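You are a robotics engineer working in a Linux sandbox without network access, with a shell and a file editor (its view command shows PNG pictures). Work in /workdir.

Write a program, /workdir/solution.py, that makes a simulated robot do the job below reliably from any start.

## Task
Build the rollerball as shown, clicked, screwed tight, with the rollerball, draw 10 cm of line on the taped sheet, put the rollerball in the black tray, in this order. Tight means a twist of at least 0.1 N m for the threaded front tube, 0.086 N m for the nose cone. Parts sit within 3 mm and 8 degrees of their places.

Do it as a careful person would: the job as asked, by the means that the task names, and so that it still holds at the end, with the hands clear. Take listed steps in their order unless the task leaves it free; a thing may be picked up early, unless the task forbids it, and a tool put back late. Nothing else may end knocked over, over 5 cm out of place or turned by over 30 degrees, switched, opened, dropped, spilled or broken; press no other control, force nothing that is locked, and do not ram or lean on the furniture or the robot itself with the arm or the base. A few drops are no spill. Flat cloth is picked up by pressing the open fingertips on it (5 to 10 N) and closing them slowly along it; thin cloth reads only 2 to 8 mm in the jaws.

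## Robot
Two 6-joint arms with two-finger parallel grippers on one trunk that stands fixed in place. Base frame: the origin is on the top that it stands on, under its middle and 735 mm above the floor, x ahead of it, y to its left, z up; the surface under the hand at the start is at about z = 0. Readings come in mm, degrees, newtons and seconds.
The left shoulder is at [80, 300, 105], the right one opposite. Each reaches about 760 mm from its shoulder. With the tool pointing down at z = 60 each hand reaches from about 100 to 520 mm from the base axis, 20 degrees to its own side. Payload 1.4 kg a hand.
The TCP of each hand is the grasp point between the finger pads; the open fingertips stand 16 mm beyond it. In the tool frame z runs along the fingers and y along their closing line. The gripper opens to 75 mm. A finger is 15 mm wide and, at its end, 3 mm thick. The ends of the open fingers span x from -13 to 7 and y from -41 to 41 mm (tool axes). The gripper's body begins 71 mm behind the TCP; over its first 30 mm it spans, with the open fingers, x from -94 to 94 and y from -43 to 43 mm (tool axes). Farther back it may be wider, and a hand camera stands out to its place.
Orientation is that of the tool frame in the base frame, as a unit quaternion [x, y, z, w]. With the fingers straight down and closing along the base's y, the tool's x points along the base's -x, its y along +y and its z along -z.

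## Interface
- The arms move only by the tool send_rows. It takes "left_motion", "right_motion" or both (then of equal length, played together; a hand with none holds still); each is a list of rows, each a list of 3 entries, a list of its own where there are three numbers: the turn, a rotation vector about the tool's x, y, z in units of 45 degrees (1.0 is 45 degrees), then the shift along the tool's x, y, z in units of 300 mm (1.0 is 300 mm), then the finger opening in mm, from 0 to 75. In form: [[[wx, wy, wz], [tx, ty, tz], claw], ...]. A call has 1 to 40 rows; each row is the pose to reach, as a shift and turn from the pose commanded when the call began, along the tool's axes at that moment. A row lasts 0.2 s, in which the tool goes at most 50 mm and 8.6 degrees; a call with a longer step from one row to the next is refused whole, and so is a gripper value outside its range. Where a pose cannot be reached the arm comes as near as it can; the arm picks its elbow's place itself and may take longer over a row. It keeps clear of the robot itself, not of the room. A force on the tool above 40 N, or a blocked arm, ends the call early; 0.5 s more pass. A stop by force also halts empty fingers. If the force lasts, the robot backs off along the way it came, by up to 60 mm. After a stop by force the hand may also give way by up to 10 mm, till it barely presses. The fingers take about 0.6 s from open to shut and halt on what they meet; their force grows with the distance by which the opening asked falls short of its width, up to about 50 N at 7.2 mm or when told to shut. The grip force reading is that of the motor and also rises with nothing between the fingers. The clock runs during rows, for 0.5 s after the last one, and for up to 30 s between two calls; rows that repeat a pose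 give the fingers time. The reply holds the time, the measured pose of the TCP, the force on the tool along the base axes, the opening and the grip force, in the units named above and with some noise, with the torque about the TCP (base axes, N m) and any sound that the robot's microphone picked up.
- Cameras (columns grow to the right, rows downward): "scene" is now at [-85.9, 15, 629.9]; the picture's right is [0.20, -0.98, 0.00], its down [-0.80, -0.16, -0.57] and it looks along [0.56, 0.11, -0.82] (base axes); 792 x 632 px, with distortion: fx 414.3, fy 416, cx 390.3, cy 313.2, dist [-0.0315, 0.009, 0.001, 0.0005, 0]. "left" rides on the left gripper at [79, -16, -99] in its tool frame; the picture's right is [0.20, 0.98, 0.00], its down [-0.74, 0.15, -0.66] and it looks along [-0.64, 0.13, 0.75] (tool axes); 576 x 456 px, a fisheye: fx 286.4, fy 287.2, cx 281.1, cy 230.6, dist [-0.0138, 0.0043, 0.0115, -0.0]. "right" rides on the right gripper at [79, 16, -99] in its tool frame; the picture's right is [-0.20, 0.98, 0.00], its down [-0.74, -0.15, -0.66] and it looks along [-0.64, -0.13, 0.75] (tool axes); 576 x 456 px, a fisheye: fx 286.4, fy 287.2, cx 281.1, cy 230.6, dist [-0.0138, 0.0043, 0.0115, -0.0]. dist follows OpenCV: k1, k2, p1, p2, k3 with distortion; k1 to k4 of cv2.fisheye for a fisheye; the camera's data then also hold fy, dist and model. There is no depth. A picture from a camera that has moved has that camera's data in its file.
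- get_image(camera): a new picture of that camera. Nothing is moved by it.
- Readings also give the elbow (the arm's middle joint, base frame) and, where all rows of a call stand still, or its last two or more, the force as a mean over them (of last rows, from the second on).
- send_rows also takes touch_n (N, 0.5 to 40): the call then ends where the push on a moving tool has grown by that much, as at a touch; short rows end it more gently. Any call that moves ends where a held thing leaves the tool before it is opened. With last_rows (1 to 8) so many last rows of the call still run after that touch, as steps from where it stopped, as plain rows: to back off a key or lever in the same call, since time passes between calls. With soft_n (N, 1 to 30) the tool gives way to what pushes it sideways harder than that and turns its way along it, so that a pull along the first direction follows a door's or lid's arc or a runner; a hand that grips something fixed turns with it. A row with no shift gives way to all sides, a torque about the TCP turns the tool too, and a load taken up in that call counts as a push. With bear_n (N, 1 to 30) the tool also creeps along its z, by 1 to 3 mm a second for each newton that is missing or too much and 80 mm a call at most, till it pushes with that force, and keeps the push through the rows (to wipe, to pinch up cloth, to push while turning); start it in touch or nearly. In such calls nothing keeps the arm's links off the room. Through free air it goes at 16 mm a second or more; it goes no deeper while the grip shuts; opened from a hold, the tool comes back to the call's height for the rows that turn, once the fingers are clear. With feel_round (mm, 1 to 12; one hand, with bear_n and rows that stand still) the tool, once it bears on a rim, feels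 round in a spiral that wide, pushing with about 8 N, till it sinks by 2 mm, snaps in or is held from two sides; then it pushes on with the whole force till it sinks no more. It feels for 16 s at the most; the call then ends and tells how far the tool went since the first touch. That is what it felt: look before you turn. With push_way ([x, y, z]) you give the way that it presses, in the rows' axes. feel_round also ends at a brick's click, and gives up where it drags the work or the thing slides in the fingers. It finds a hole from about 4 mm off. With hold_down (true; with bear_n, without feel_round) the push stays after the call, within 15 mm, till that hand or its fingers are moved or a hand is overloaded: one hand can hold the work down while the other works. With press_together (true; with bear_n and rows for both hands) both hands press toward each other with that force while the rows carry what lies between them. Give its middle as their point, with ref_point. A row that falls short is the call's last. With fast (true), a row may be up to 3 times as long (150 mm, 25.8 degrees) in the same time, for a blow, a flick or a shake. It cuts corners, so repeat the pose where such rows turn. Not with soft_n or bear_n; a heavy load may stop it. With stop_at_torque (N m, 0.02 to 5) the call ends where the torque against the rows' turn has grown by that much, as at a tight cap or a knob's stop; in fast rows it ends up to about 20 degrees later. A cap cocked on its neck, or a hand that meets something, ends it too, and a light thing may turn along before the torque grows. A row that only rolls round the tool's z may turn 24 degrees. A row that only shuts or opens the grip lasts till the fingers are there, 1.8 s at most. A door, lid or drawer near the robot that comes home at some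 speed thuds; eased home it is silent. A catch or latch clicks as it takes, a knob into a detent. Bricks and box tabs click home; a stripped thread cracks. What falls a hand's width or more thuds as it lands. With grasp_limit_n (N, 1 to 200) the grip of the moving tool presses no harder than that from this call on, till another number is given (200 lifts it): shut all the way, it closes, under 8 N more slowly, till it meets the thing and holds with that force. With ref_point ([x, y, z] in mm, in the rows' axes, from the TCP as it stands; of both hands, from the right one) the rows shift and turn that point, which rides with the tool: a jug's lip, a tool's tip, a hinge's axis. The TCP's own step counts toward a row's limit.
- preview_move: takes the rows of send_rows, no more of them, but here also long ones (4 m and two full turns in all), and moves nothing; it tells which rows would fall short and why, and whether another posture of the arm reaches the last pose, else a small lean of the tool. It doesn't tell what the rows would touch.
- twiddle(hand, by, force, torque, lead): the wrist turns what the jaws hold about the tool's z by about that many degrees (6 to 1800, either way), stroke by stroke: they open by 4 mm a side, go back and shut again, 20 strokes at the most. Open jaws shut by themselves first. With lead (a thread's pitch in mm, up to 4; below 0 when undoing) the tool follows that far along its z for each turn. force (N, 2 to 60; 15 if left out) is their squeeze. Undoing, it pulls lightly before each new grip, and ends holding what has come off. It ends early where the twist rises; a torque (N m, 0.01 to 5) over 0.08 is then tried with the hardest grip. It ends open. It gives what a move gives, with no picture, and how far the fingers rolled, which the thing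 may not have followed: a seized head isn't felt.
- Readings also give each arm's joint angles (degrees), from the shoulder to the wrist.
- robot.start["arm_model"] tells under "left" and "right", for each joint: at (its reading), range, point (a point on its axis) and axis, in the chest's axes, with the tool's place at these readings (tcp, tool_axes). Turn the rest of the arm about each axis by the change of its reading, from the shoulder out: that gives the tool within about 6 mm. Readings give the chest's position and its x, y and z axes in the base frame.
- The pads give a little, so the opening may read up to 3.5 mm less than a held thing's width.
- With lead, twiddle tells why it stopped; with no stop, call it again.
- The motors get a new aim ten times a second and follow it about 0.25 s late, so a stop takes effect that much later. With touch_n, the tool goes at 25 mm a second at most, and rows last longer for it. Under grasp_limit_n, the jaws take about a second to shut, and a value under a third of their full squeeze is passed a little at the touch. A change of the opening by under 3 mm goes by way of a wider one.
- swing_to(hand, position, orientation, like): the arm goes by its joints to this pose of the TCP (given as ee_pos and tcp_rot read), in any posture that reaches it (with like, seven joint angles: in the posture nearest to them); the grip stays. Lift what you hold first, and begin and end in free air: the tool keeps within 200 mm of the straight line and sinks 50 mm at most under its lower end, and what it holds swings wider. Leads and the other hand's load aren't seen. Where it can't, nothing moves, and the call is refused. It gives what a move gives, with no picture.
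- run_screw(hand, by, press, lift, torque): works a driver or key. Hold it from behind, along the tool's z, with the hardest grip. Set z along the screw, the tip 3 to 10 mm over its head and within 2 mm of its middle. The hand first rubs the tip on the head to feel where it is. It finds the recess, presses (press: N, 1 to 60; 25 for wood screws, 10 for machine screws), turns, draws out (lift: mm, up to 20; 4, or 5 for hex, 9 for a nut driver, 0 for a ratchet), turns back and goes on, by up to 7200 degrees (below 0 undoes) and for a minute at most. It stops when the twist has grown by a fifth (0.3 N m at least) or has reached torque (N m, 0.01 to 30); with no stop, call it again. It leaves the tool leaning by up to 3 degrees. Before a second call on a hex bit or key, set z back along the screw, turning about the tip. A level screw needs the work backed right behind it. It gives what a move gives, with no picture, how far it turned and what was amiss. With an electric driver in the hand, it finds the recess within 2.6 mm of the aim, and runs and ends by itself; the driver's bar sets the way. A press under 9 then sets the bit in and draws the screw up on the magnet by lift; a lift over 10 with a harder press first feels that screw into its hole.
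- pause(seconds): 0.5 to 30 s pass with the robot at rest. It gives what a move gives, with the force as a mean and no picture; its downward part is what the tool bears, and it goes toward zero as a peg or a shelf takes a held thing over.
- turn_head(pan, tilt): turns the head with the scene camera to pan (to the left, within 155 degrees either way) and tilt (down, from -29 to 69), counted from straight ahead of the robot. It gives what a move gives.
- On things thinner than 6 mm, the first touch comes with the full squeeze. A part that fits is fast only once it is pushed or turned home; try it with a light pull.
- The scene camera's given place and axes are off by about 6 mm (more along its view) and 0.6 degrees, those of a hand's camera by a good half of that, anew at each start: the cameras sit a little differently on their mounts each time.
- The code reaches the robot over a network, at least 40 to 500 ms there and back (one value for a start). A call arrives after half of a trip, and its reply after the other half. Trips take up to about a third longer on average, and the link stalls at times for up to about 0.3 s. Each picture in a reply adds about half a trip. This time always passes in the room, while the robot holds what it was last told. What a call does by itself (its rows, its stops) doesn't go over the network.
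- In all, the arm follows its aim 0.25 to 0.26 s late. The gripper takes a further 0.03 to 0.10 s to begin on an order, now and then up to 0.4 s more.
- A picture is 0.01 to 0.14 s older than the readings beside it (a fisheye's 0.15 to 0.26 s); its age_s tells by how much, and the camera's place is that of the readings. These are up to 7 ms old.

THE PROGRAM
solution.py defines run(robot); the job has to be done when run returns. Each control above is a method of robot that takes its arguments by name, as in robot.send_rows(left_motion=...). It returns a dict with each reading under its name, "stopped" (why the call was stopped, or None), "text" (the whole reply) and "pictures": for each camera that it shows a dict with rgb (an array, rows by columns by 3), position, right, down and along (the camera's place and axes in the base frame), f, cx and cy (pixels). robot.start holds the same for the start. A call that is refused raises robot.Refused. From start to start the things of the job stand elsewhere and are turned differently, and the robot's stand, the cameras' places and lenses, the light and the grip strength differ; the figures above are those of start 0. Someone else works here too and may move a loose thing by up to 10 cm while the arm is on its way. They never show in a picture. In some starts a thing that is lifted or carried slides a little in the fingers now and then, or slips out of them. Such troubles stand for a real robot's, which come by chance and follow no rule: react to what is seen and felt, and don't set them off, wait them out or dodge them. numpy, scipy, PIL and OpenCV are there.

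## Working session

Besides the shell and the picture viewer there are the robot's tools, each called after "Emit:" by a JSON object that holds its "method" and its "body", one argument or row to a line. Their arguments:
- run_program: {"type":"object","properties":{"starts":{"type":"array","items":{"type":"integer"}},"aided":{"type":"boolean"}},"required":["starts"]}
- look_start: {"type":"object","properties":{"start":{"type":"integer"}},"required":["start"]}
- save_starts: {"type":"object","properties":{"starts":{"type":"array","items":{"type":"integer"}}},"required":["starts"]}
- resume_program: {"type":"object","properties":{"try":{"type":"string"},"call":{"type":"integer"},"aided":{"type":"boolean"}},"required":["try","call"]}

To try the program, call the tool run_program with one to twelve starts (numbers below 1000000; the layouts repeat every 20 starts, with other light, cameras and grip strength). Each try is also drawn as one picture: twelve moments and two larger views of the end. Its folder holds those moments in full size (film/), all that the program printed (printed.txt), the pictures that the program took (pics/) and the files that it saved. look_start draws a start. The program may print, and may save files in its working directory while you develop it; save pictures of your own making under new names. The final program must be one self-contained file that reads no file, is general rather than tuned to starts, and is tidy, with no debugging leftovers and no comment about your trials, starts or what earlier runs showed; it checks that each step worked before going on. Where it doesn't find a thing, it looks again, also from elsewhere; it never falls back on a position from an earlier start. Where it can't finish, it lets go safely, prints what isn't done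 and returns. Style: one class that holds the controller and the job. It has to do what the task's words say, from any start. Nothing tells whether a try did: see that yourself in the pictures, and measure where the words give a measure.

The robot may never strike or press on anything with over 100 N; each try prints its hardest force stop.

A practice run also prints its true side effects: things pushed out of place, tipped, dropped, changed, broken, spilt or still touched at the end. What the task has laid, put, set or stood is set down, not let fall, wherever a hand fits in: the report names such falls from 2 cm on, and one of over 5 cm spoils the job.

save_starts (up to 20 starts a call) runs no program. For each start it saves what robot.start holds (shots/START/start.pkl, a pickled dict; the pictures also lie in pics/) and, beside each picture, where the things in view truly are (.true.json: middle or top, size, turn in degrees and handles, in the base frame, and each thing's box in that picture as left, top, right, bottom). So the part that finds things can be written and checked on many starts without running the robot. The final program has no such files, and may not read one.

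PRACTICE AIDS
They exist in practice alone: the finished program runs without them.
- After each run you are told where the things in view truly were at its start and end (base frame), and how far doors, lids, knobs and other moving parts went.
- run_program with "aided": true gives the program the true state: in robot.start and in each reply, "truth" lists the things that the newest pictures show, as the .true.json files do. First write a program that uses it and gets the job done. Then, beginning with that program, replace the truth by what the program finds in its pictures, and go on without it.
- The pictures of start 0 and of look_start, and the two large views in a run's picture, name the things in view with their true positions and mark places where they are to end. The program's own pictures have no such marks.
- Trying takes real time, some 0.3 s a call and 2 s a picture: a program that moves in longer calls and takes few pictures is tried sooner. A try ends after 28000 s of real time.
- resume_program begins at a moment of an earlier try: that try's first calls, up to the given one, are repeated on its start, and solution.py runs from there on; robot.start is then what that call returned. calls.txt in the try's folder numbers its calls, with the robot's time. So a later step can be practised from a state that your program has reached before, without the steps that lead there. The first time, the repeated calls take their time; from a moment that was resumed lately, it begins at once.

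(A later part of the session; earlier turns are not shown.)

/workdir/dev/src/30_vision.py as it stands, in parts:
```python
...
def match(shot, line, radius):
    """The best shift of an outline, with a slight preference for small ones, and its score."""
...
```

```bash
cd /workdir/dev; cat src/42_parts.py
```

```text
    # ------------------------------------------------------------ finding the loose things

    def set_board(self, frame):
        """Say where the board is. What is on it goes along."""
        riders = [name for name, body in self.bodies.items()
                  if not body.held and self.ground(self.frame(name)[:3, 3]) > self.table]
        change = frame @ inverse(self.bodies['board'].anchor)
        for name in riders:
            self.bodies[name].anchor = change @ self.bodies[name].anchor
        self.place('board', BOARD, frame, 0)

    def ground(self, point):
        """The height of what a thing at this point rests on."""
        board = self.bodies['board'].anchor
        on_board = (np.abs(carry(inverse(board), point)[:2]) < np.array(BOARD_SIZE[:2]) / 2).all()
        return board[2, 3] + BOARD_SIZE[2] if on_board else self.table

    def set_out(self, board):
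        """Take the parts that are still to be fitted to stand at their places on the board."""
        self.place('board', BOARD, board, 0)
        self.place('pegs', PEGS, board, 0, margin=0)
        for part in PARTS[len(self.built):]:
            self.expect(part, board @ pose(part.place))

    def expect(self, thing, frame, doubt=2):
        """Say where a thing is thought to stand or lie."""
        spread = (doubt, doubt, 0.1, 0.3, 0.3, 0) if stands(frame) else (0.3, 10, 10, 12, 1, 20 * (thing is PEN))
        self.place(thing.name, thing.solid, frame, spread)

    def lying(self, thing, point, yaw):
        """The pose of a thing that lies with its grip over a point and its top towards yaw."""
        frame = pose(rotation=turn(z=yaw) @ turn(y=thing.rest)) @ pose(-thing.grip * UP)
        return shifted(frame, (point[0], point[1], self.ground(point) - carry(frame, thing.side)[:, 2].min()))

    def sight_board(self, shot, radius):
        """Measure where the board is, from up to radius pixels off. Tells if it shows there."""
        before, slack = self.frame('board'), self.slack
        self.place('board', BOARD, before, (6, 6, 2, 0.4, 0.4, 2))
        if self.fit([shot], ['board'], radius=radius)['board'] > 0.4:
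            self.set_board(self.frame('board'))
            return True
        self.set_board(before)
        self.slack = slack
        return False

    def find_board(self):
        """Find the board, and by the parts on it which way round it lies."""
        around = np.array([(30, 170), (100, 170), (-40, 170), (60, 60), (-60, 60)])
        for shot in self.lookouts(self.frame('holder')[:2, 3] + around):
            frame = self.spot_rectangle(shot, BOARD_SIZE, lambda tone: np.clip(tone.warm, 0, 0.5), 480)
            if frame is None:
                continue
            self.set_out(frame)
            if not self.sight_board(shot, 14):
                continue
            shot = next(self.lookouts([self.frame('board')[:2, 3]]), shot)
            if not self.sight_board(shot, 20):
                continue
            ways, scores = [self.frame('board') @ pose(rotation=turn(z=yaw)) for yaw in (0, 180)], []
            names = ['pegs'] + [part.name for part in PARTS[len(self.built):]]
            for way in ways:
                self.set_out(way)
                scores.append(sum(match(shot, self.outline(shot, name), 3)[1] for name in names))
            self.set_out(ways[np.argmax(scores)])
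            return
        raise RuntimeError('the board with the parts was not found')

    def sight(self, thing, radius):
        """Measure from close by where a thing is, from up to radius pixels off."""
        shot, frame = self.look(), self.frame(thing.name)
        if thing is PEN and stands(frame):
            shares = self.fit([shot], ['holder', PEN.name], radius=8)
        elif self.ground(frame[:3, 3]) > self.table:
            if not self.sight_board(shot, max(radius, 10)):
                self.find_board()
                raise RuntimeError('the board is not where it was')
            self.expect(thing, self.frame(thing.name))
            shares = self.fit([shot], ['board', thing.name], radius=6 if stands(frame) else radius)
        else:
            self.expect(thing, frame)
            shares = self.fit([shot], [thing.name], radius=radius)
        if shares[thing.name] < 0.28:
            self.expect(thing, frame)
            raise RuntimeError(f'the {thing.name} is not where it was expected')

    def likeness(self, shot, thing, frame):
        """How well a thing at a pose agrees with a shot in its edges and colour: above 0 is better than chance."""
        self.expect(thing, frame)
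        line, skin = self.outline(shot, thing.name), self.outline(shot, thing.name, thing.skin)
        if min(len(line.points), len(skin.points)) < 6:
            return 0.0
        shift, score = match(shot, line, 6)
        colour = np.median(sample(shot.image, skin.pixels + shift), 0)
        strange = strangeness(tones(colour, self.table_colour), thing)
        shown = min(len(line.points) / (1.5 * thing.height + 4 * thing.radius), 1)
        self.dbg = np.array([score, clutter(shot, line.pixels + shift), strange, shown])
        return shown * (score - 0.1 - clutter(shot, line.pixels + shift) - 0.15 * np.clip(strange - 1, 0, 3))

    def guesses(self, shot, thing, around, reach):
        """The poses in which a thing might stand or lie where a shot shows patches of its colour."""
        covers = set(self.bodies) - {thing.name, 'sheet', 'board', 'tray'}
        grid, tone, shown = self.from_above(shot, 8, 1.5, covers)
        eye, centre = self.camera(shot, self.values)[:3, 3], thing.skin[:, 2].mean()
        size, found = 2 * np.hypot(centre, thing.radius), []
        for patch in patches(tone, shown & (strangeness(tone, thing) < 2.2)):
            middle = grid[patch].mean(0)
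            axis = np.linalg.eigh(np.cov(grid[patch].T))[1][:, -1]
            raised = middle + (eye - middle) * BOARD_SIZE[2] / (eye - middle)[2]
            point = raised if self.ground(raised) > self.table else middle
            if length((point - around)[:2]) > reach or not 0.3 * size < np.ptp(grid[patch] @ axis) < 1.6 * size + 20:
                continue
            yaws = heading(axis) + (np.array([0, -3, 3, 180, 177, 183]) if size > 60 else np.arange(0, 360, 20))
            lying = [self.lying(thing, point + turn(z=yaw)[:, 0] * (thing.grip - centre), yaw) for yaw in yaws]
            for frames in (lying, [pose((*point[:2], self.ground(point)))])[:1 + int(size < 60)]:
                radius = int(4000 / length(point - eye))
                self.expect(thing, frames[0])
                self.best_of(shot, thing.name, frames, radius)
                self.expect(thing, self.frame(thing.name), doubt=10)
                self.fit([shot], [thing.name], radius=radius, steady=True)
                found.append(self.frame(thing.name))
        return [frame for frame in found if self.has_room(thing, frame)]

    def has_room(self, thing, frame):
        """Tells if a thing at a pose would be clear of the other things."""
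        axis = carry(frame, np.outer(np.linspace(0, thing.height, 9), UP))
        gaps = [body.solid.distance(carry(inverse(self.frame(name)), axis)) for name, body in self.bodies.items()
                if name not in (thing.name, 'sheet', 'board', 'pegs')]
        return np.median(np.min([self.to_bounds(axis) + 10, *gaps], 0)) > 5

    def inspect(self, thing, spot, frames=()):
        """Look at a spot from two sides. Tells if a thing is there, in one of the poses given or in any."""
        shots, self.opening = [], 75.0
        for side in (-1, 1):
            views = [self.leaning(pose(spot + height * UP, pointing(self.azimuth(spot) + side * yaw, 0)))
                     for height in (60, 100, 140, 190) for yaw in (35, 20, 50, 5)]
            views = [view for view in views if self.room(view, [thing.name] * (not frames)) > -self.caution]
            if not views:
                return False
            self.fly(views[0])
            shots.append(self.look())
            self.register(shots[-1], ['board'] if self.ground(spot) > self.table else ['sheet', 'holder'])
            self.from_above(shots[-1], 0, 3)
        frames = frames or [frame for shot in shots for frame in self.guesses(shot, thing, spot, 20 + thing.height / 4)]
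        scores = [np.mean([self.likeness(shot, thing, frame) for shot in shots]) for frame in frames]
        for k in np.argsort(scores)[::-1][:3]: print('  inspect', thing.name[-5:], frames[k][:3, 3].round(), 'S' if stands(frames[k]) else round(bearing(frames[k])), round(scores[k], 2), [(self.likeness(shot, thing, frames[k]), self.dbg)[1] for shot in shots])
        if max(scores, default=0) < 0.1:
            return False
        self.expect(thing, frames[np.argmax(scores)])
        self.fit(shots, [thing.name], radius=6)
        return True

    def perches(self, thing):
        """Where a thing may have dropped into: the pen in its holder, a part on the pen or on its peg."""
        if thing is PEN:
            return [[self.frame('holder') @ pose(BARREL_FOOT * UP)]]
        heights = [thing.seat + thing.turns] + [thing.mouth] * int(thing.mouth < self.pen_top())
        return [self.frame(PEN.name) @ pose(height * UP) for height in heights], [self.frame('board') @ pose(thing.place)]

    def search(self, thing):
        """Look all over the table for a thing, and check the likeliest spots from close by."""
        last, holder, centre = self.frame(thing.name), self.frame('holder')[:3, 3], thing.skin[:, 2].mean() * UP
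        for frames in self.perches(thing):
            self.expect(thing, frames[0])
            if length(last[:2, 3] - frames[0][:2, 3]) < 30 and self.inspect(thing, carry(frames[0], thing.height * UP), frames):
                return
        if 'tray' not in self.bodies:
            self.attempt(self.find_tray, None)
        places = holder[:2] + np.array([(x, y) for x in (-50, 30, 110) for y in (-130, -30, 70, 170)])
        places = places[length(places - self.arm.points[0, :2]) > 190]
        places = places[np.argsort(length(places - last[:2, 3]))]
        sightings = []
        for first in range(0, len(places), 4):
            for shot in self.lookouts(places[first:first + 4]):
                sightings.append([(carry(frame, centre), self.likeness(shot, thing, frame) + 0.1)
                                  for frame in self.guesses(shot, thing, self.arm.points[0], 500)])
            for _ in range(2):
                spots = [spot for seen in sightings for spot, _ in seen
                         if all(length(spot - miss) > 12 for miss in self.misses)]
                votes = [sum(max([0] + [weight for other, weight in seen if length(other - spot) < 12]) for seen in sightings)
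                         * 200 / (200 + length(spot[:2] - last[:2, 3])) for spot in spots]
                print('  votes', [(spots[k].round(), round(votes[k], 2)) for k in np.argsort(votes)[::-1][:12:3]])
                if max(votes, default=0) < 0.1:
                    break
                if self.inspect(thing, spots[np.argmax(votes)]):
                    return
                self.misses.append(spots[np.argmax(votes)])
        self.expect(thing, last)
        raise RuntimeError(f'the {thing.name} was not found')

    # ------------------------------------------------------------ picking up and laying down

    def holds(self, thing):
        return self.opening == 0 and 1.4 * thing.radius - 1 < self.gap < 2 * thing.radius + 1.5

    def pitch(self, thing):
        """By how much the tool is tilted to the thing it holds: 0 is from its top, 90 from its side."""
        axis = self.local(thing.name)[:3, 2]
        return np.degrees(np.arctan2(-axis[0], -axis[2]))

    def grasp(self, thing, way, frame=None):
        """The tool's pose that grips a thing at a yaw to its bearing and a tilt, just off the ground."""
        frame = self.frame(thing.name) if frame is None else frame
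        from_above = stands(frame) and thing is not PEN
        point = carry(frame, (thing.grip if from_above else max(thing.grip, 7)) * UP)
        goal = pose(point, pointing(bearing(frame) + way[0], way[1])) @ pose(-TIPS if from_above else -PADS)
        lowest = carry(goal, [(6.5, 0, 15), (-4.4, 0, 16)])[:, 2].min()
        return shifted(goal, max(0, self.ground(point) + 1.3 - lowest) * UP)

    def lying_ways(self, thing):
        """The grips on a lying thing that serve: to draw with the pen, to hold a part upright."""
        return [(0, 30)] if thing is PEN else [(0, -35), (0, -30), (0, -24)]

    def ways(self, thing):
        """The ways to grip a thing where it is, the best first."""
        frame = self.frame(thing.name)
        azimuth = self.azimuth(frame[:3, 3])
        if not stands(frame):
            return self.lying_ways(thing) + [(yaw, tilt) for tilt in (0, 15, -15, 30) for yaw in (0, 180)]
        if thing is PEN:
            return sorted(((yaw, 55) for yaw in range(0, 360, 60)),
                          key=lambda way: abs(wrapped(bearing(frame) + way[0] - azimuth - 25)))
        tilts = {0, 5, thing.tilt} | ({22, 30, 40, 50} if thing.grip > 10 else set())
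        ways = sorted(((yaw, tilt) for yaw in range(-70, 71, 10) for tilt in tilts),
                      key=lambda way: abs(way[0]) + 4 * abs(way[1] - thing.tilt) * (1 + (way[1] < thing.tilt)))
        return [(min(azimuth, 0) + yaw - bearing(frame), tilt) for yaw, tilt in ways]

    def pick(self, thing):
        """Come down over a thing, measuring its place on the way, grip it and lift it."""
        standing = stands(self.frame(thing.name))

        def hover(way):
            if standing:
                return shifted(self.grasp(thing, way), (thing.height - thing.grip + 15) * UP)
            return shifted(self.grasp(thing, (way[0], 0)), 60 * UP)

        self.rise()
        self.opening = 2 * thing.radius + (16 if standing and thing is not PEN else 22)
        way = self.choose(self.ways(thing), lambda way: [self.grasp(thing, way)], [thing.name])
        self.fly(hover(way))
        self.sight(thing, 25)
        if not standing:
            self.travel(shifted(self.grasp(thing, way), 30 * UP))
        self.move(shifted(self.grasp(thing, way), 4 * UP))
        self.sight(thing, 6)
        self.settle(shifted(self.grasp(thing, way), 4 * UP))
        self.lower(self.grasp(thing, way), touch=4)
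        if self.reply['left_contact_force'][2] > 6:
            self.move(shifted(self.tool(), self.reply['left_contact_force'][2] / 6 * UP))
        self.set_fingers(0)
        if not self.holds(thing):
            raise RuntimeError(f'the fingers missed the {thing.name}')
        self.take(thing)
        self.move(shifted(self.tool(), (40 if thing is PEN else 25) * UP), stride=10)

    def take(self, thing):
        """The fingers have shut on a thing, which centres it between them."""
        held = inverse(self.tool()) @ self.frame(thing.name)
        pitch = np.degrees(np.arctan2(-held[0, 2], -held[2, 2]))
        grip = carry(held, thing.grip * UP) * [1, 0, 1]
        self.place(thing.name, thing.solid, pose(grip, turn(y=180 + pitch)) @ pose(-thing.grip * UP),
                   (2, 0.02, 1.5, 0.3, 2, 0), held=True)
        self.load = thing

    def watch(self, thing, others=()):
        """Measure how a held thing sits in the fingers, and where other things are."""
        shot = self.look()
        shares = self.fit([shot], [*others, thing.name], radius=6)
        print('  held', thing.name[-5:], round(shares[thing.name], 2), round(match(shot, self.outline(shot, thing.name), 1)[1], 2), self.local(thing.name)[:3, 3].round(1), round(self.pitch(thing), 1), self.gap)
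        return shot

    def carrying(self, thing, along, point, yaw, lean=0):
        """The tool's pose that brings a spot on a held thing's axis to a point, leaning towards yaw."""
        return pose(point, turn(z=yaw) @ turn(y=lean)) @ pose(-along * UP) @ inverse(self.local(thing.name))

    def lay(self, thing):
        """Lay a held thing on the sheet, turned so that it can be gripped in a way that serves."""
        self.watch(thing)
        point = self.frame('sheet')[:3, 3] + (10, 15, 0)
        flipped = self.pitch(thing) < 0

        def laying(yaw, above):
            spot = carry(self.lying(thing, point, yaw), thing.grip * UP) + above * UP
            return self.carrying(thing, thing.grip, spot, yaw + 180 * flipped, -thing.rest if flipped else thing.rest)

        yaw = self.choose(
            self.azimuth(point) + np.array([-90, -80, -100, -70, 90, 80, 100, 70]),
            lambda yaw: (laying(yaw, 1), laying(yaw, 50),
                         self.grasp(thing, self.lying_ways(thing)[0], self.lying(thing, point, yaw))))
        self.fly(laying(yaw, 50))
        self.lower(laying(yaw, -4), touch=4, stage=30)
        left = self.frame(thing.name)
        self.set_fingers(2 * thing.radius + 11)
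        self.expect(thing, self.lying(thing, carry(left, thing.grip * UP), heading(left[:3, 2])))
        self.move(shifted(self.tool(), 25 * UP))

    def fetch(self, thing, least, most):
        """Get a thing into the hand at a pitch within limits; if need be, lay it down and grip it anew."""
        for _ in range(3):
            if not self.load:
                self.pick(thing)
            if thing is PEN:
                self.headroom = 75
            if least < self.pitch(thing) < most:
                return
            self.lay(thing)
        raise RuntimeError(f'the {thing.name} could not be gripped in a way that serves')

    # ------------------------------------------------------------ building

    def pen_top(self):
        return max([BARREL_LENGTH] + [part.seat + part.height for part in self.built])

    def on_pen(self, part):
        """Where a part's lower end is in the pen's frame."""
        return carry(inverse(self.frame(PEN.name)), self.frame(part.name)[:3, 3])

    def over_pen(self, part, height, yaw, off=(0, 0)):
        """The tool's pose that holds a part upright with its lower end on the pen's axis, or a little off it."""
        on_pen = min(height, self.pen_top())
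        point = carry(self.frame(PEN.name), on_pen * UP) + turn(z=yaw) @ (*off, height - on_pen)
        return self.carrying(part, 0, point, yaw)

    def foot(self, part):
        return self.local(part.name)[:3, 3]

    def aim(self, part, height, yaw, off):
        """Bring a held part's lower end over the pen, until the camera shows it there."""
        for _ in range(4):
            self.settle(self.leaning(self.over_pen(part, height, yaw, off), self.foot(part)))
            self.watch(part, ['sheet', 'holder', PEN.name])
            wrong = self.frame(part.name)[:3, 3] - carry(self.over_pen(part, height, yaw, off), self.foot(part))
            if length(wrong[:2]) < 0.8 and wrong[2] > -3:
                return

    def put_on(self, part):
        """Lower a held part into its place on the pen and let go of it."""
        top = self.pen_top()
        yaw = self.choose(
            self.azimuth(self.frame(PEN.name)[:3, 3]) + np.array([0, 20, -20, 40, -40, 60, -60, 80, -80]),
            lambda yaw: (self.over_pen(part, part.stop, yaw), self.leaning(self.over_pen(part, top + 12, yaw))), [PEN.name])
        self.rise()
        self.travel(self.leaning(self.over_pen(part, top + 12, yaw), self.foot(part)))
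        for off in ((0, 0), (0, 0), (1.8, 0), (-1.8, 0), (0, 1.2), (0, -1.2), (3.5, 0), (-3.5, 0)):
            self.aim(part, top + 4, yaw, off)
            if part.mouth < top:
                self.lower(self.over_pen(part, part.mouth + 5, yaw, off), self.foot(part), stage=30)
                if self.on_pen(part)[2] < top - 3:
                    self.aim(part, part.mouth + 3, yaw, off)
            self.sounds = ''
            self.lower(self.over_pen(part, part.stop - 2, yaw, off), self.foot(part))
            if part is REFILL and 'snap' not in self.sounds and self.on_pen(part)[2] < part.mouth - 10:
                self.lower(self.over_pen(part, part.stop - 8, yaw), self.foot(part), touch=14)
            self.watch(part, ['sheet', 'holder', PEN.name])
            print(' ', part.name[-5:], (self.on_pen(part) - part.stop * UP).round(1), self.values[part.name].round(1), self.gap)
            if 'snap' in self.sounds if part is REFILL else self.on_pen(part)[2] < part.stop + 2.5:
                self.set_fingers(2 * part.radius + 14)
                self.place(part.name, part.solid, self.frame(PEN.name) @ pose((part.seat + part.turns) * UP), 0)
                return
            self.move(self.leaning(shifted(self.tool(), (top + 6 - self.on_pen(part)[2]) * UP), self.foot(part)))
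        raise RuntimeError(f'the {part.name} did not go on')

    def twist(self, angle, lead=0.0, **options):
        """Turn the hand clockwise about the upright through the fingertips. Tells if it was stopped."""
        tool = self.tool()
        tips = carry(tool, TIPS[2] * UP)
        return self.send([shifted(turned(tool, turn(z=-done), tips), -lead * done / 360 * UP)
                          for done in np.linspace(0, angle, int(angle / 8) + 2)[1:]], **options)

    def upright_over(self, part, height, yaw):
        """The tool's pose, along the pen's axis, that grips a part whose lower end is at a height."""
        point = carry(self.frame('holder'), (BARREL_FOOT + height + part.grip) * UP)
        return self.leaning(pose(point, pointing(yaw, 0)) @ pose(-TIPS[2] * UP))

    def regrip(self, part, height, force):
        """Let go of a part on the pen, turn the wrist back and take hold of it again."""
        self.set_fingers(2 * part.radius + 14)
        back = (self.joints[5] - 100) * 1.1
        self.command([pose(rotation=turn(z=angle)) for angle in np.linspace(0, back, int(abs(back) / 23) + 2)[1:]])
        self.settle(self.upright_over(part, height, heading(self.tool()[:3, 1]) - 90), 1)
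        self.set_fingers(0, force)
        if not self.holds(part):
            raise RuntimeError(f'the fingers missed the {part.name} on the pen')

    def screw(self, part):
        """Run a part down its thread with a light grip, then twist it tight with a hard one."""
        goal = self.upright_over(part, part.stop, self.azimuth(self.frame('holder')[:3, 3]))
        if length(angles(goal @ inverse(self.tool()))) > 25:
            self.fly(goal)
        self.move(goal)
        done, stopped = 0, False
        while not (stopped and done > 360 * (part.turns - 1.5)):
            if done > 360 * (part.turns + 3):
                raise RuntimeError(f'the thread of the {part.name} did not take')
            self.regrip(part, part.seat + max(part.turns - done / 360, 0), 25)
            before = heading(self.tool()[:3, 1])
            stopped = self.twist(225, lead=1, stop_at_torque=0.1)
            done += max((before - heading(self.tool()[:3, 1]) + 20) % 360 - 20, 90)
        self.regrip(part, part.seat, 200)
        twists = [0]
        while np.mean(twists[-2:]) < TIGHT:
            if len(twists) > 30:
                raise RuntimeError(f'the {part.name} did not get tight')
            self.twist(6)
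            twists.append(self.reply['left_moment'][2])
        print('  tight', round(done), twists)
        self.set_fingers(2 * part.radius + 14)

    def fit_part(self, part):
        """Put a part on the pen, unless it has fallen into its place, and screw it tight if it has a thread."""
        if self.load or part is REFILL or length(self.on_pen(part) - (part.seat + part.turns) * UP) > 6:
            self.fetch(part, -10, 85)
            self.put_on(part)
        if part.turns:
            self.screw(part)
        del self.bodies[part.name]
        self.built.append(part)
        self.stand_pen()
```

```bash
cd /workdir/dev; cat src/44_pen.py src/49_run.py; echo ------; cat mk.sh hook.py; echo -----; cat y8.py; echo ------; cat sim.py; echo -----; cat off.py
```

```text
    # ------------------------------------------------------------ using the pen

    def stroke(self, side):
        """Draw a line along the sheet, so far beside its middle. Tells where it begins and ends."""
        self.watch(PEN)
        sheet = self.frame('sheet')
        along = sheet[:3, 0] * np.sign(sheet[0, 0])
        start, end = (sheet[:3, 3] + way * STROKE / 2 * along + side * np.cross(UP, along) for way in (-1, 1))

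        def writing(option):
            return [self.carrying(PEN, PEN_LENGTH, point, self.azimuth(sheet[:3, 3]) - option[1], option[0])
                    for point in (start + 35 * UP, start, end)]

        hover, first, _ = writing(self.choose([(lean, yaw) for lean in (172, 165, 158) for yaw in (105, 112, 98)], writing))
        self.rise()
        self.travel(hover)
        self.lower(shifted(first, -15 * UP), touch=3, stage=25)
        tool = self.tool()
        print('  touch', carry(self.frame(PEN.name), PEN_LENGTH * UP) - start, self.reply['left_contact_force'])
        self.send([shifted(tool, (end - start) * k) for k in np.linspace(0, 1, 26)[1:]],
                  bear_n=3, push_way=(self.read[:3, :3].T @ -UP).tolist())
        print('  drawn', carry(self.frame(PEN.name), PEN_LENGTH * UP) - end, self.reply['left_contact_force'])
        self.move(shifted(self.tool(), 30 * UP))
        return start, end

    def inked(self, start, end):
        """How much of a line shows between two points of the sheet, seen from one side or both."""
        along = unit(end - start)
        across = np.cross(UP, along)
        grid = (start + end) / 2 + np.arange(-80, 80, 0.5)[:, None, None] * along + np.arange(-13, 13, 0.25)[:, None] * across
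        ink = np.zeros(80, bool)
        for side in (70, -70):
            self.travel(self.leaning(pose(start + 80 * along + side * across + 115 * UP, pointing(heading(along), 0))))
            shot = self.look()
            self.fit([shot], ['sheet'], radius=8)
            pixels = to_pixels(shot.lens, carry(inverse(self.camera(shot, self.values)), grid))
            strip = sample(shot.image, pixels).mean(2).reshape(80, 4, -1).mean(1)
            valley = np.minimum(strip[:, :-20], strip[:, 20:]) - strip[:, 10:-10]
            print('  valley', valley.max(1).astype(int)[::2])
            ink |= valley.max(1) > 0.1 * np.median(strip)
            if 2 * ink.sum() >= 106:
                break
        print('line', 2 * ink.sum())
        return 2 * ink.sum()

    def draw(self):
        self.fetch(PEN, 105, 138)
        if self.inked(*self.stroke(self.free_lanes.pop(0))) < 106:
            raise RuntimeError('the line is too short')

    def find_tray(self):
        """Find the black tray. Gives the shot that shows it."""
        around = np.array([(120, 0), (120, -110), (110, 80), (50, -60), (50, 80)])
        for shot in self.lookouts(self.frame('holder')[:2, 3] + around):
            frame = self.spot_rectangle(shot, TRAY_SIZE, lambda tone: np.clip(-tone.light, 0, 0.8), 560)
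            if frame is not None and self.align_tray(shot, frame, 4):
                return shot
        raise RuntimeError('the black tray was not found')

    def align_tray(self, shot, frame, doubt):
        """Fit the tray's long sides to a shot, up to so far beside a pose. Tells if they are there."""
        self.place('tray', TRAY, frame, (2, 2, 0.3, 0.1, 0.1, 1))
        frames = [frame @ pose((0, y, 0), turn(z=yaw)) for y in range(-doubt, doubt + 1, 2) for yaw in (-3, 0, 3)]
        score = self.best_of(shot, 'tray', frames, 3)
        self.fit([shot], ['tray'], radius=3, steady=True)
        print('  tray', self.frame('tray')[:3, 3], heading(self.frame('tray')[:3, 0]), score)
        return score > 0.45

    def in_tray(self):
        """Tells if the pen is thought to lie with both its ends in the tray."""
        ends = carry(inverse(self.frame('tray')) @ self.frame(PEN.name), np.outer((0, PEN_LENGTH), UP))
        print('  ends', ends.ravel())
        return (np.abs(ends) < (TRAY_SIZE[0] / 2, TRAY_SIZE[1] / 2 - 2, 20)).all()

    def put_away(self):
        """Lay the pen along the middle of the tray, and see from above that it lies there."""
        def laying(yaw, height):
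            tray = self.frame('tray')
            return self.carrying(PEN, PEN_LENGTH / 2, tray[:3, 3] + height * UP, heading(tray[:3, 0]) + yaw, 90)

        self.find_tray()
        if not self.load and self.in_tray():
            return
        self.fetch(PEN, 80, 138)
        yaws = (0, 180) if self.frame('tray')[1, 0] < 0 else (180, 0)
        yaw = self.choose(yaws, lambda yaw: (laying(yaw, 14), laying(yaw, 45)))
        self.fly(laying(yaw, 45))
        if not self.align_tray(self.watch(PEN), self.frame('tray'), 16):
            raise RuntimeError('the tray is not where it was')
        self.settle(laying(yaw, 32))
        self.lower(laying(yaw, 9), touch=4, stage=25)
        left = self.frame(PEN.name)
        print('  in tray', carry(left, PEN.height / 2 * UP))
        self.set_fingers(28)
        self.expect(PEN, self.lying(PEN, carry(left, PEN.grip * UP), heading(left[:3, 2])))
        self.rise()
        self.opening = 75.0
        share = self.fit([self.find_tray()], [PEN.name], radius=14, steady=True)[PEN.name]
        print('  pen share', share)
        if share < 0.28 or not self.in_tray():
            raise RuntimeError('the pen does not show in the tray')

    # ------------------------------------------------------------ the whole job

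    def recover(self, thing):
        """After a trouble, get the hand clear and find the thing again, unless it is still held."""
        if self.load:
            self.rise()
            return
        self.headroom = HEADROOM
        self.set_fingers(max(self.gap, 2 * thing.radius + 14))
        self.search(thing)

    def attempt(self, step, thing):
        """Do a step with a thing, and after a trouble try it again. Tells if it got done."""
        self.misses = []
        for tries in range(TRIES):
            self.caution = min(4 * tries, 12)
            try:
                if tries and thing:
                    self.recover(thing)
                step()
                return True
            except (RuntimeError, ValueError) as trouble:
                print(f'Trouble: {trouble}.')
        return False

    def set_down(self):
        """Lower what the hand holds until it touches the sheet, and let go of it."""
        if self.load:
            spot = self.frame('sheet')[:3, 3]
            goal = pose(spot, pointing(self.azimuth(spot), 0))
            self.fly(shifted(goal, 110 * UP))
            self.lower(shifted(goal, 15 * UP), touch=4, stage=30)
            self.set_fingers(40)

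    def withdraw(self):
        """Open the hand and lift it clear."""
        self.set_fingers(max(self.gap, 30))
        self.headroom = HEADROOM
        self.rise()

    def run(self):
        steps = [('finding the sheet and the barrel', self.calibrate, None), ('finding the parts', self.find_board, None),
                 *((f'fitting the {part.name}', partial(self.fit_part, part), part) for part in PARTS),
                 ('drawing the line', self.draw, PEN), ('putting the rollerball in the tray', self.put_away, PEN)]
        while steps and self.attempt(*steps[0][1:]):
            steps.pop(0)
        self.attempt(self.set_down, None)
        self.attempt(self.withdraw, None)
        print('Not done: ' + ', '.join(step[0] for step in steps) + '.' if steps else 'The job is done.')


def run(robot):
    Job(robot).run()
------
#!/bin/bash
# dev build: sources + hooks (+ extra files)
cd /workdir/dev; cat src/*.py hook.py "$@" > /workdir/solution.py


# ================= dev hooks
import pickle, sys, os, time, traceback
np.set_printoptions(precision=2, suppress=True, linewidth=200)
class Tap:
    def __init__(s, r): s.r=r; s.log=[('start',{},r.start)]; s.start=r.start; s.Refused=r.Refused; s.truth={t['name']:t for t in r.start.get('truth',[])}
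    def __getattr__(s, name):
        def f(**kw):
            rep=getattr(s.r,name)(**kw); s.log.append((name,kw,rep))
            if name=='get_image': s.truth.update({t['name']:t for t in rep.get('truth',[])})
            return rep
        return f
def overlay(job, shot, names, tag):
    im=(255*(shot.image[...,::-1]/255)**0.75).astype(np.uint8); k=2
    im=cv2.resize(im,None,fx=k,fy=k,interpolation=cv2.INTER_CUBIC)
    for n in names:
        for u in job.outline(shot,n).pixels:
            x,y=np.int32(((u+.5)*k-.5).round()); im[y,x]=(255,0,255) if n not in ('sheet','holder','rollerball','board','tray','fingers') else (0,0,255) if n!='rollerball' else (0,255,255)
    im=np.ascontiguousarray(im[::-1,::-1]); cv2.putText(im,tag,(300,900),0,0.6,(0,255,255),1)
    job.nfit=getattr(job,'nfit',0)+1; cv2.imwrite(f'fit_{job.nfit:03d}.jpg',im,[1,92])
class Dev(Job):
    def fit(self, shots, names, *a, **kw):
        r=Job.fit(self,shots,names,*a,**kw)
        if len(shots)==1:
            tag=' '.join(f'{n.split()[-1]} {v:.2f}' for n,v in r.items()); overlay(self,shots[-1],names,tag)
            if min(r.values())<0.4: print(f'  fit{self.nfit} c{len(self.robot.log)-1}',tag,'slack',self.slack)
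        return r
    def recover(self,thing):
        print('NOTE recover',thing.name,'c',len(self.robot.log)-1,'fit',self.nfit,'held' if self.load else '')
        Job.recover(self,thing)
        t=self.robot.truth.get({'brass weight':'brass balance weight'}.get(thing.name,thing.name)); f=self.frame(thing.name)
        print('NOTE  ->',carry(f,thing.height/2*UP).round(),'S' if stands(f) else round(bearing(f)),t and (t['centre'],t['tilt'],t['yaw']))
def run(robot):
    tap=Tap(robot); job=Dev(tap)
    t0=time.time(); out=sys.stdout; sys.stdout=open('out.txt','w') if type(robot).__name__!='R' else out
    try: MAIN(job)
    except Exception as e: print('GAVE UP c',len(tap.log),repr(e),[(f.name,f.lineno) for f in traceback.extract_tb(e.__traceback__)][-4:],'gap',job.gap)
    finally:
        print('calls',len(tap.log),'pics',sum(e[0]=='get_image' for e in tap.log),'t',job.reply['time'],'cpu',round(time.process_time()),'real',round(time.time()-t0))
        if sys.stdout is not out:
            sys.stdout.close(); sys.stdout=out; print(*[l[:200] for l in open('out.txt').read().split('\n') if l.startswith(('GAVE','calls','line','NOTE','Trouble','Not done','The job'))],sep='\n')
        if type(robot).__name__!='R': pickle.dump(tap.log,open('log.pkl','wb'))
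MAIN=lambda job: job.run()
-----
import random,inspect
def MAIN(job):
    rnd=random.Random(str(job.robot.start['left_ee_pos'])+str(job.robot.start['left_contact_force']))
    things=PARTS+[PEN]; plan={t.name:rnd.choice(['mid','mid','lift','over']) for t in rnd.sample(things,3)}
    print('NOTE plan',plan)
    send=job.send
    def drop():
        t=job.load; print('NOTE drop',t.name,plan.pop(t.name),job.frame(t.name)[:3,3].round())
        z=[[0,0,0],[0,0,0]]
        job.robot.send_rows(left_motion=[z+[2*t.radius+12]]*3); job.robot.send_rows(left_motion=[[[0,0,0],[0,0,-.01],2*t.radius+12]]*2); job.command([z+[0]]*3)
    def send2(poses,**o):
        fn=[f.function for f in inspect.stack(0)]; w=plan.get(job.load.name) if job.load else None
        if w=='mid' and 'travel' in fn and len(poses)>2: send(poses[:len(poses)//2]); drop()
        r=send(poses,**o)
        if w=='lift' and 'pick' in fn: drop()
        if w=='over' and 'lower' in fn and ('put_on' in fn or 'stroke' in fn): drop()
        return r
    job.send=send2
    fp=job.fit_part
    def fit_part(part):
        if rnd.random()<.5 and not job.load and not job.caution:
            keep=job.frame(part.name); P=job.perches(part); print('  NEG',part.name,job.inspect(part,carry(P[0],part.height*UP),P)); job.expect(part,keep)
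        fp(part)
        if rnd.random()<.5:
            job.built.pop(); job.stand_pen(); P=job.perches(part); job.expect(part,P[0]); P[0]=P[0]@pose(-part.turns*UP); print('  POS',part.name,job.inspect(part,carry(P[0],part.height*UP),P))
            del job.bodies[part.name]; job.built.append(part); job.stand_pen()
    job.fit_part=fit_part
    job.run()
------
"""kinematic dry run: no pictures, perfect knowledge; checks that every step finds a way and reports path clearance"""
import sys,glob,pickle,numpy as np
from k1 import truth
ns={}; exec(''.join(open(f).read() for f in sorted(glob.glob('src/*.py'))),ns); globals().update(ns); ns['print']=lambda *a:None
np.set_printoptions(precision=0,suppress=True)
class Rb: start=pickle.load(open('../shots/0/start.pkl','rb')); Refused=KeyError
class Sim(Job):
    def __init__(s,T):
        Job.__init__(s,Rb); s.table=0; s.cur=None; s.notes=[]; s.worst={}; s.T=T
        B=T['rollerball']['centre']; s.place('holder',HOLDER,pose((*B[:2],0)),0); s.place('sheet',SHEET,pose((B[0]+20,B[1]-135,0)),0); s.stand_pen()
        b=T['pen parts board']; s.set_out(pose((*b['centre'][:2],0),turn(z=b['yaw'])))
        c=T['nose cone']
        if c['tilt']>45: s.expect(PARTS[-1],s.lying(PARTS[-1],np.array(c['centre']),getattr(Sim,'yaw',43)))
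    def command(s,rows,**o):
        if len(rows)>40: s.notes.append('ROWS')
        base=s.read
        for w,t,g in rows:
            goal=base@pose(np.array(t)*300,turn(*np.array(w)*45)); s.joints,short=joints_for(s.arm,goal,s.joints); s.read=forward(s.arm,s.joints)[0]
            import inspect; fn=[f.function for f in inspect.stack(0)]; fn=[f for f in fn if f in('pick','put_on','screw','lay','stroke','inked','put_away','lookouts')][0]
            s.gap=g if g else 2*s.cur.radius-1
            P=s.posture; s.posture=lambda g:s.joints; op=s.opening; s.opening=s.gap
            r=s.room(s.read,[s.cur.name,'tray']+([PEN.name] if fn in('put_on','screw') else [])); s.posture=P; s.opening=op
            if s.bodies.get(s.cur.name) and s.bodies[s.cur.name].held and fn not in('pick',):
                e=carry(s.frame(s.cur.name),[(0,0,0),(0,0,s.cur.height)])[:,2].min()
                if e<-1 and 'touch_n' not in o and 'bear_n' not in o and 'grasp_limit_n' not in o: s.notes.append(f'LOW {fn}')
            k=(s.cur.name[-5:],fn)
            if 'touch_n' in o and fn in('lay','stroke','put_away'): continue
            if r<-4.5 and r<s.worst.get(k,0) and 'grasp_limit_n' not in o: s.worst[k]=round(r)
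            if short>3: s.worst[k+('short',)]=max(round(short),s.worst.get(k+('short',),0))
        s.sounds='snap'; s.reply={'stopped':'x' if 'stop_at_torque' in o else None,'left_moment':[0,0,1],'left_contact_force':[0,0,0]}
    def look(s): return None
    def sight(s,*a): pass
    def watch(s,*a): pass
    def align_tray(s,*a): return True
    def fit(s,shots,names,**k): return {n:1 for n in names}
    def inked(s,start,end):
        along=unit(end-start)
        for side in(70,-70): s.travel(s.leaning(pose(start+80*along+side*np.cross(UP,along)+115*UP,pointing(heading(along),0))))
        return 120
    def choose(s,options,plan,spared=()):
        options=list(options); o=Job.choose(s,options,plan,spared); r=min(s.room(g,spared) for g in plan(o)); i=[str(x) for x in options].index(str(o))
        import inspect
        if i or r<0: s.notes.append(f"{s.cur.name[-4:]}.{inspect.stack(0)[1].function}#{i}"+(f"t{o[1]}" if isinstance(o,tuple) else '')+(f"r{r:.0f}" if r<0 else ''))
        return o
    def find_tray(s):
        next(s.lookouts(s.frame('holder')[:2,3]+[(120,0)])); t=s.T['tray']; s.place('tray',TRAY,pose((*t['top'][:2],0),turn(z=t['yaw'])),0)
    def go(s):
        try:
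            for p in PARTS: s.cur=p; s.fit_part(p)
            s.cur=PEN; s.free_lanes=[0]; s.draw(); s.put_away()
        except RuntimeError as e:
            import traceback; s.notes.append(f'FAIL {s.cur.name} {e} {[f.name for f in traceback.extract_tb(e.__traceback__)][1:]}')
if __name__=='__main__':
  for n in eval(sys.argv[1]):
    j=Sim(truth(n)); j.go(); print(n,*dict.fromkeys(j.notes),j.worst,flush=True)
-----
"""offline access to logged runs: job_of(run) is calibrated from the log; shot_of(job,i) is the picture of call i"""
import glob,pickle,os,sys,numpy as np
exec(compile(''.join(open(f).read() for f in sorted(glob.glob('/workdir/dev/src/*.py'))),'src','exec'))
from eng import draw,sheet
np.set_printoptions(precision=2,suppress=True,linewidth=200)
def log_of(run): return pickle.load(open(glob.glob(f'/workdir/runs/{run}')[0]+'/log.pkl','rb'))
class Off(Job):
    def __init__(s,L):
        s.L=L; s.i=0; Job.__init__(s,Record(start=L[0][2],get_image=lambda camera:s.L[s.i][2]))
    def goto(s,i):
        s.i=i; j=i
        while s.L[j][0]=='get_image': j-=1
        s.note(s.L[j][2]); return Job.look(s)
    def look(s):
        i=s.i+1
        while s.L[i][0]!='get_image': i+=1
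        return s.goto(i)
    def travel(s,*a): pass
    rise=travel
    def pics(s): return [i for i,e in enumerate(s.L) if e[0]=='get_image' and e[1].get('camera')=='left']
    def truth(s,name,i=None):
        for e in s.L[(i or s.i)::-1]:
            for t in e[2].get('truth',[]):
                if name in t['name']: return t
def job_of(run):
    job=Off(log_of(run)); c=f'/tmp/cal_{run}.pkl'
    if not os.path.exists(c):
        job.calibrate(); pickle.dump(({k:job.values[k] for k in CALIBRATION},job.frame('holder'),job.frame('sheet')),open(c,'wb'))
    v,h,s=pickle.load(open(c,'rb')); job.values.update(v); job.slack=np.zeros(6); job.place('sheet',SHEET,s,0); job.place('holder',HOLDER,h,0,margin=.3); job.stand_pen(); job.table=h[2,3]
    return job
def to_mine(job):
    """takes true places to the calibrated frame"""
    B=[t for t in job.L[0][2]['truth'] if t['name']=='rollerball'] or [job.truth('rollerball',20)]; B=np.r_[B[0]['centre'][:2],0]; h=job.frame('holder'); S=job.frame('sheet')
    return pose(h[:3,3],turn(z=(heading(S[:3,0])+90)%180-90))@pose(-B)
```

```bash
cd /workdir/runs; ls | tail -40 | tr '\n' ' '; echo; cat 03*/out.txt 029*/out.txt | grep "  held" | awk '{print}' | python3 -c "
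import sys,collections,re,numpy as np
d=collections.defaultdict(list)
for l in sys.stdin:
    m=re.match(r'  held (.{5}) ([\d.]+) ([\d.]+)',l)
    if m: d[m[1]].append((float(m[2]),float(m[3])))
for k,v in d.items(): v=np.array(v); print(k,len(v),np.percentile(v[:,0],[0,5,25,50,95]).round(2),np.percentile(v[:,1],[0,5,25,50,95]).round(2))
"; cat /workdir/dev/t13s.py | head -30; cat /workdir/dev/t12.py | head -40
```

```text
023_start13 024_start0 024_start13 025_start17 026_start17 027_start0 027_start1 027_start10 027_start19 027_start2 027_start3 027_start4 027_start7 028_start19 029_start100 029_start101 029_start102 029_start104 029_start105 029_start107 029_start110 029_start112 029_start113 029_start116 029_start118 029_start119 030_start119 030_start219 031_start200 031_start201 031_start203 031_start205 031_start207 031_start208 031_start209 031_start212 031_start213 031_start216 031_start218 031_start233 
efill 37 [0.56 0.58 0.62 0.67 0.86] [0.44 0.47 0.51 0.57 0.67]
eight 43 [0.   0.47 0.6  0.67 0.74] [0.   0.51 0.54 0.58 0.63]
import pickle,numpy as np
np.set_printoptions(precision=1,suppress=True,linewidth=200)
O=sum((pickle.load(open(f'/tmp/t13_{i}.pkl','rb')) for i in (0,1)),[])
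for k in range(7):
    A=np.array([o[2] for o in O if o[1]==k]); print(k,[o[0] for o in O if o[1]==k])
    for v in range(A.shape[1]): print('   x',A[:,v,0],'z',A[:,v,1], 'sd',A[:,v,0].std().round(1), 'y',(A[:,v,2]*10).round().astype(int) if v==0 else '')
from off import *
TN={'brass weight':'brass balance weight'}
def aims(job):
    out=[]
    for i in job.pics()[10:]:
        T={t['name']:t for t in job.L[i][2].get('truth',[]) if 'centre' in t}
        if 'rollerball' not in T or T['rollerball']['tilt']>5 or T['rollerball']['centre'][2]>56: continue
        B=np.array(T['rollerball']['centre']); g=job.L[i-1][2].get('left_finger_gap',99)
        for k,p in enumerate(PARTS):
            t=T.get(TN.get(p.name,p.name))
            top=8+max([91]+[q.seat+q.height for q in PARTS[:k]])
            if t and abs(g-(2*p.radius-1.2))<1.3 and length(np.array(t['centre'][:2])-B[:2])<12 and -1<t['centre'][2]-p.height/2-top<14 and not any(o[1]==k for o in out): out.append((i,k,np.array(t['centre'])-B,T['rollerball']['tilt']))
    return out
if __name__=='__main__':
  for run in sys.argv[1:]:
    job=job_of(run); M=to_mine(job); rows={1:[],.3:[],.01:[]}; leans=[]
    for i,k,d,tl in aims(job):
        p=PARTS[k]; job.built=PARTS[:k]
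        for sp in rows:
            job.slack=np.zeros(6); shot=job.goto(i); job.values[PEN.name]=np.zeros(6); job.stand_pen(); job.bodies[PEN.name].spread[3:5]=sp
            for q in PARTS: job.bodies.pop(q.name,None)
            job.expect(p,pose(carry(job.tool(),TIPS)-p.grip*UP)); job.take(p)
            job.fit([shot],['sheet','holder'],radius=12); job.fit([shot],['sheet','holder',PEN.name,p.name],radius=6)
            c=carry(job.frame(p.name),p.height/2*UP); ax=carry(job.frame(PEN.name),(c[2]-8)*UP); R=turn(z=-heading(job.tool()[:3,1])+90)
            e=R@(c-ax-M[:3,:3]@d*[1,1,0]); rows[sp].append(e[:2])
            if sp==1: leans.append((R@(job.frame(PEN.name)[:3,2]))[0]*57.3)
    print(run[-3:],'mount',job.values['mount'][:3].round(1),'lean',np.round(leans,1))
    for sp,r in rows.items(): print('    ',sp,'x',np.array(r)[:,0].round(1),'y',np.array(r)[:,1].round(1))
```

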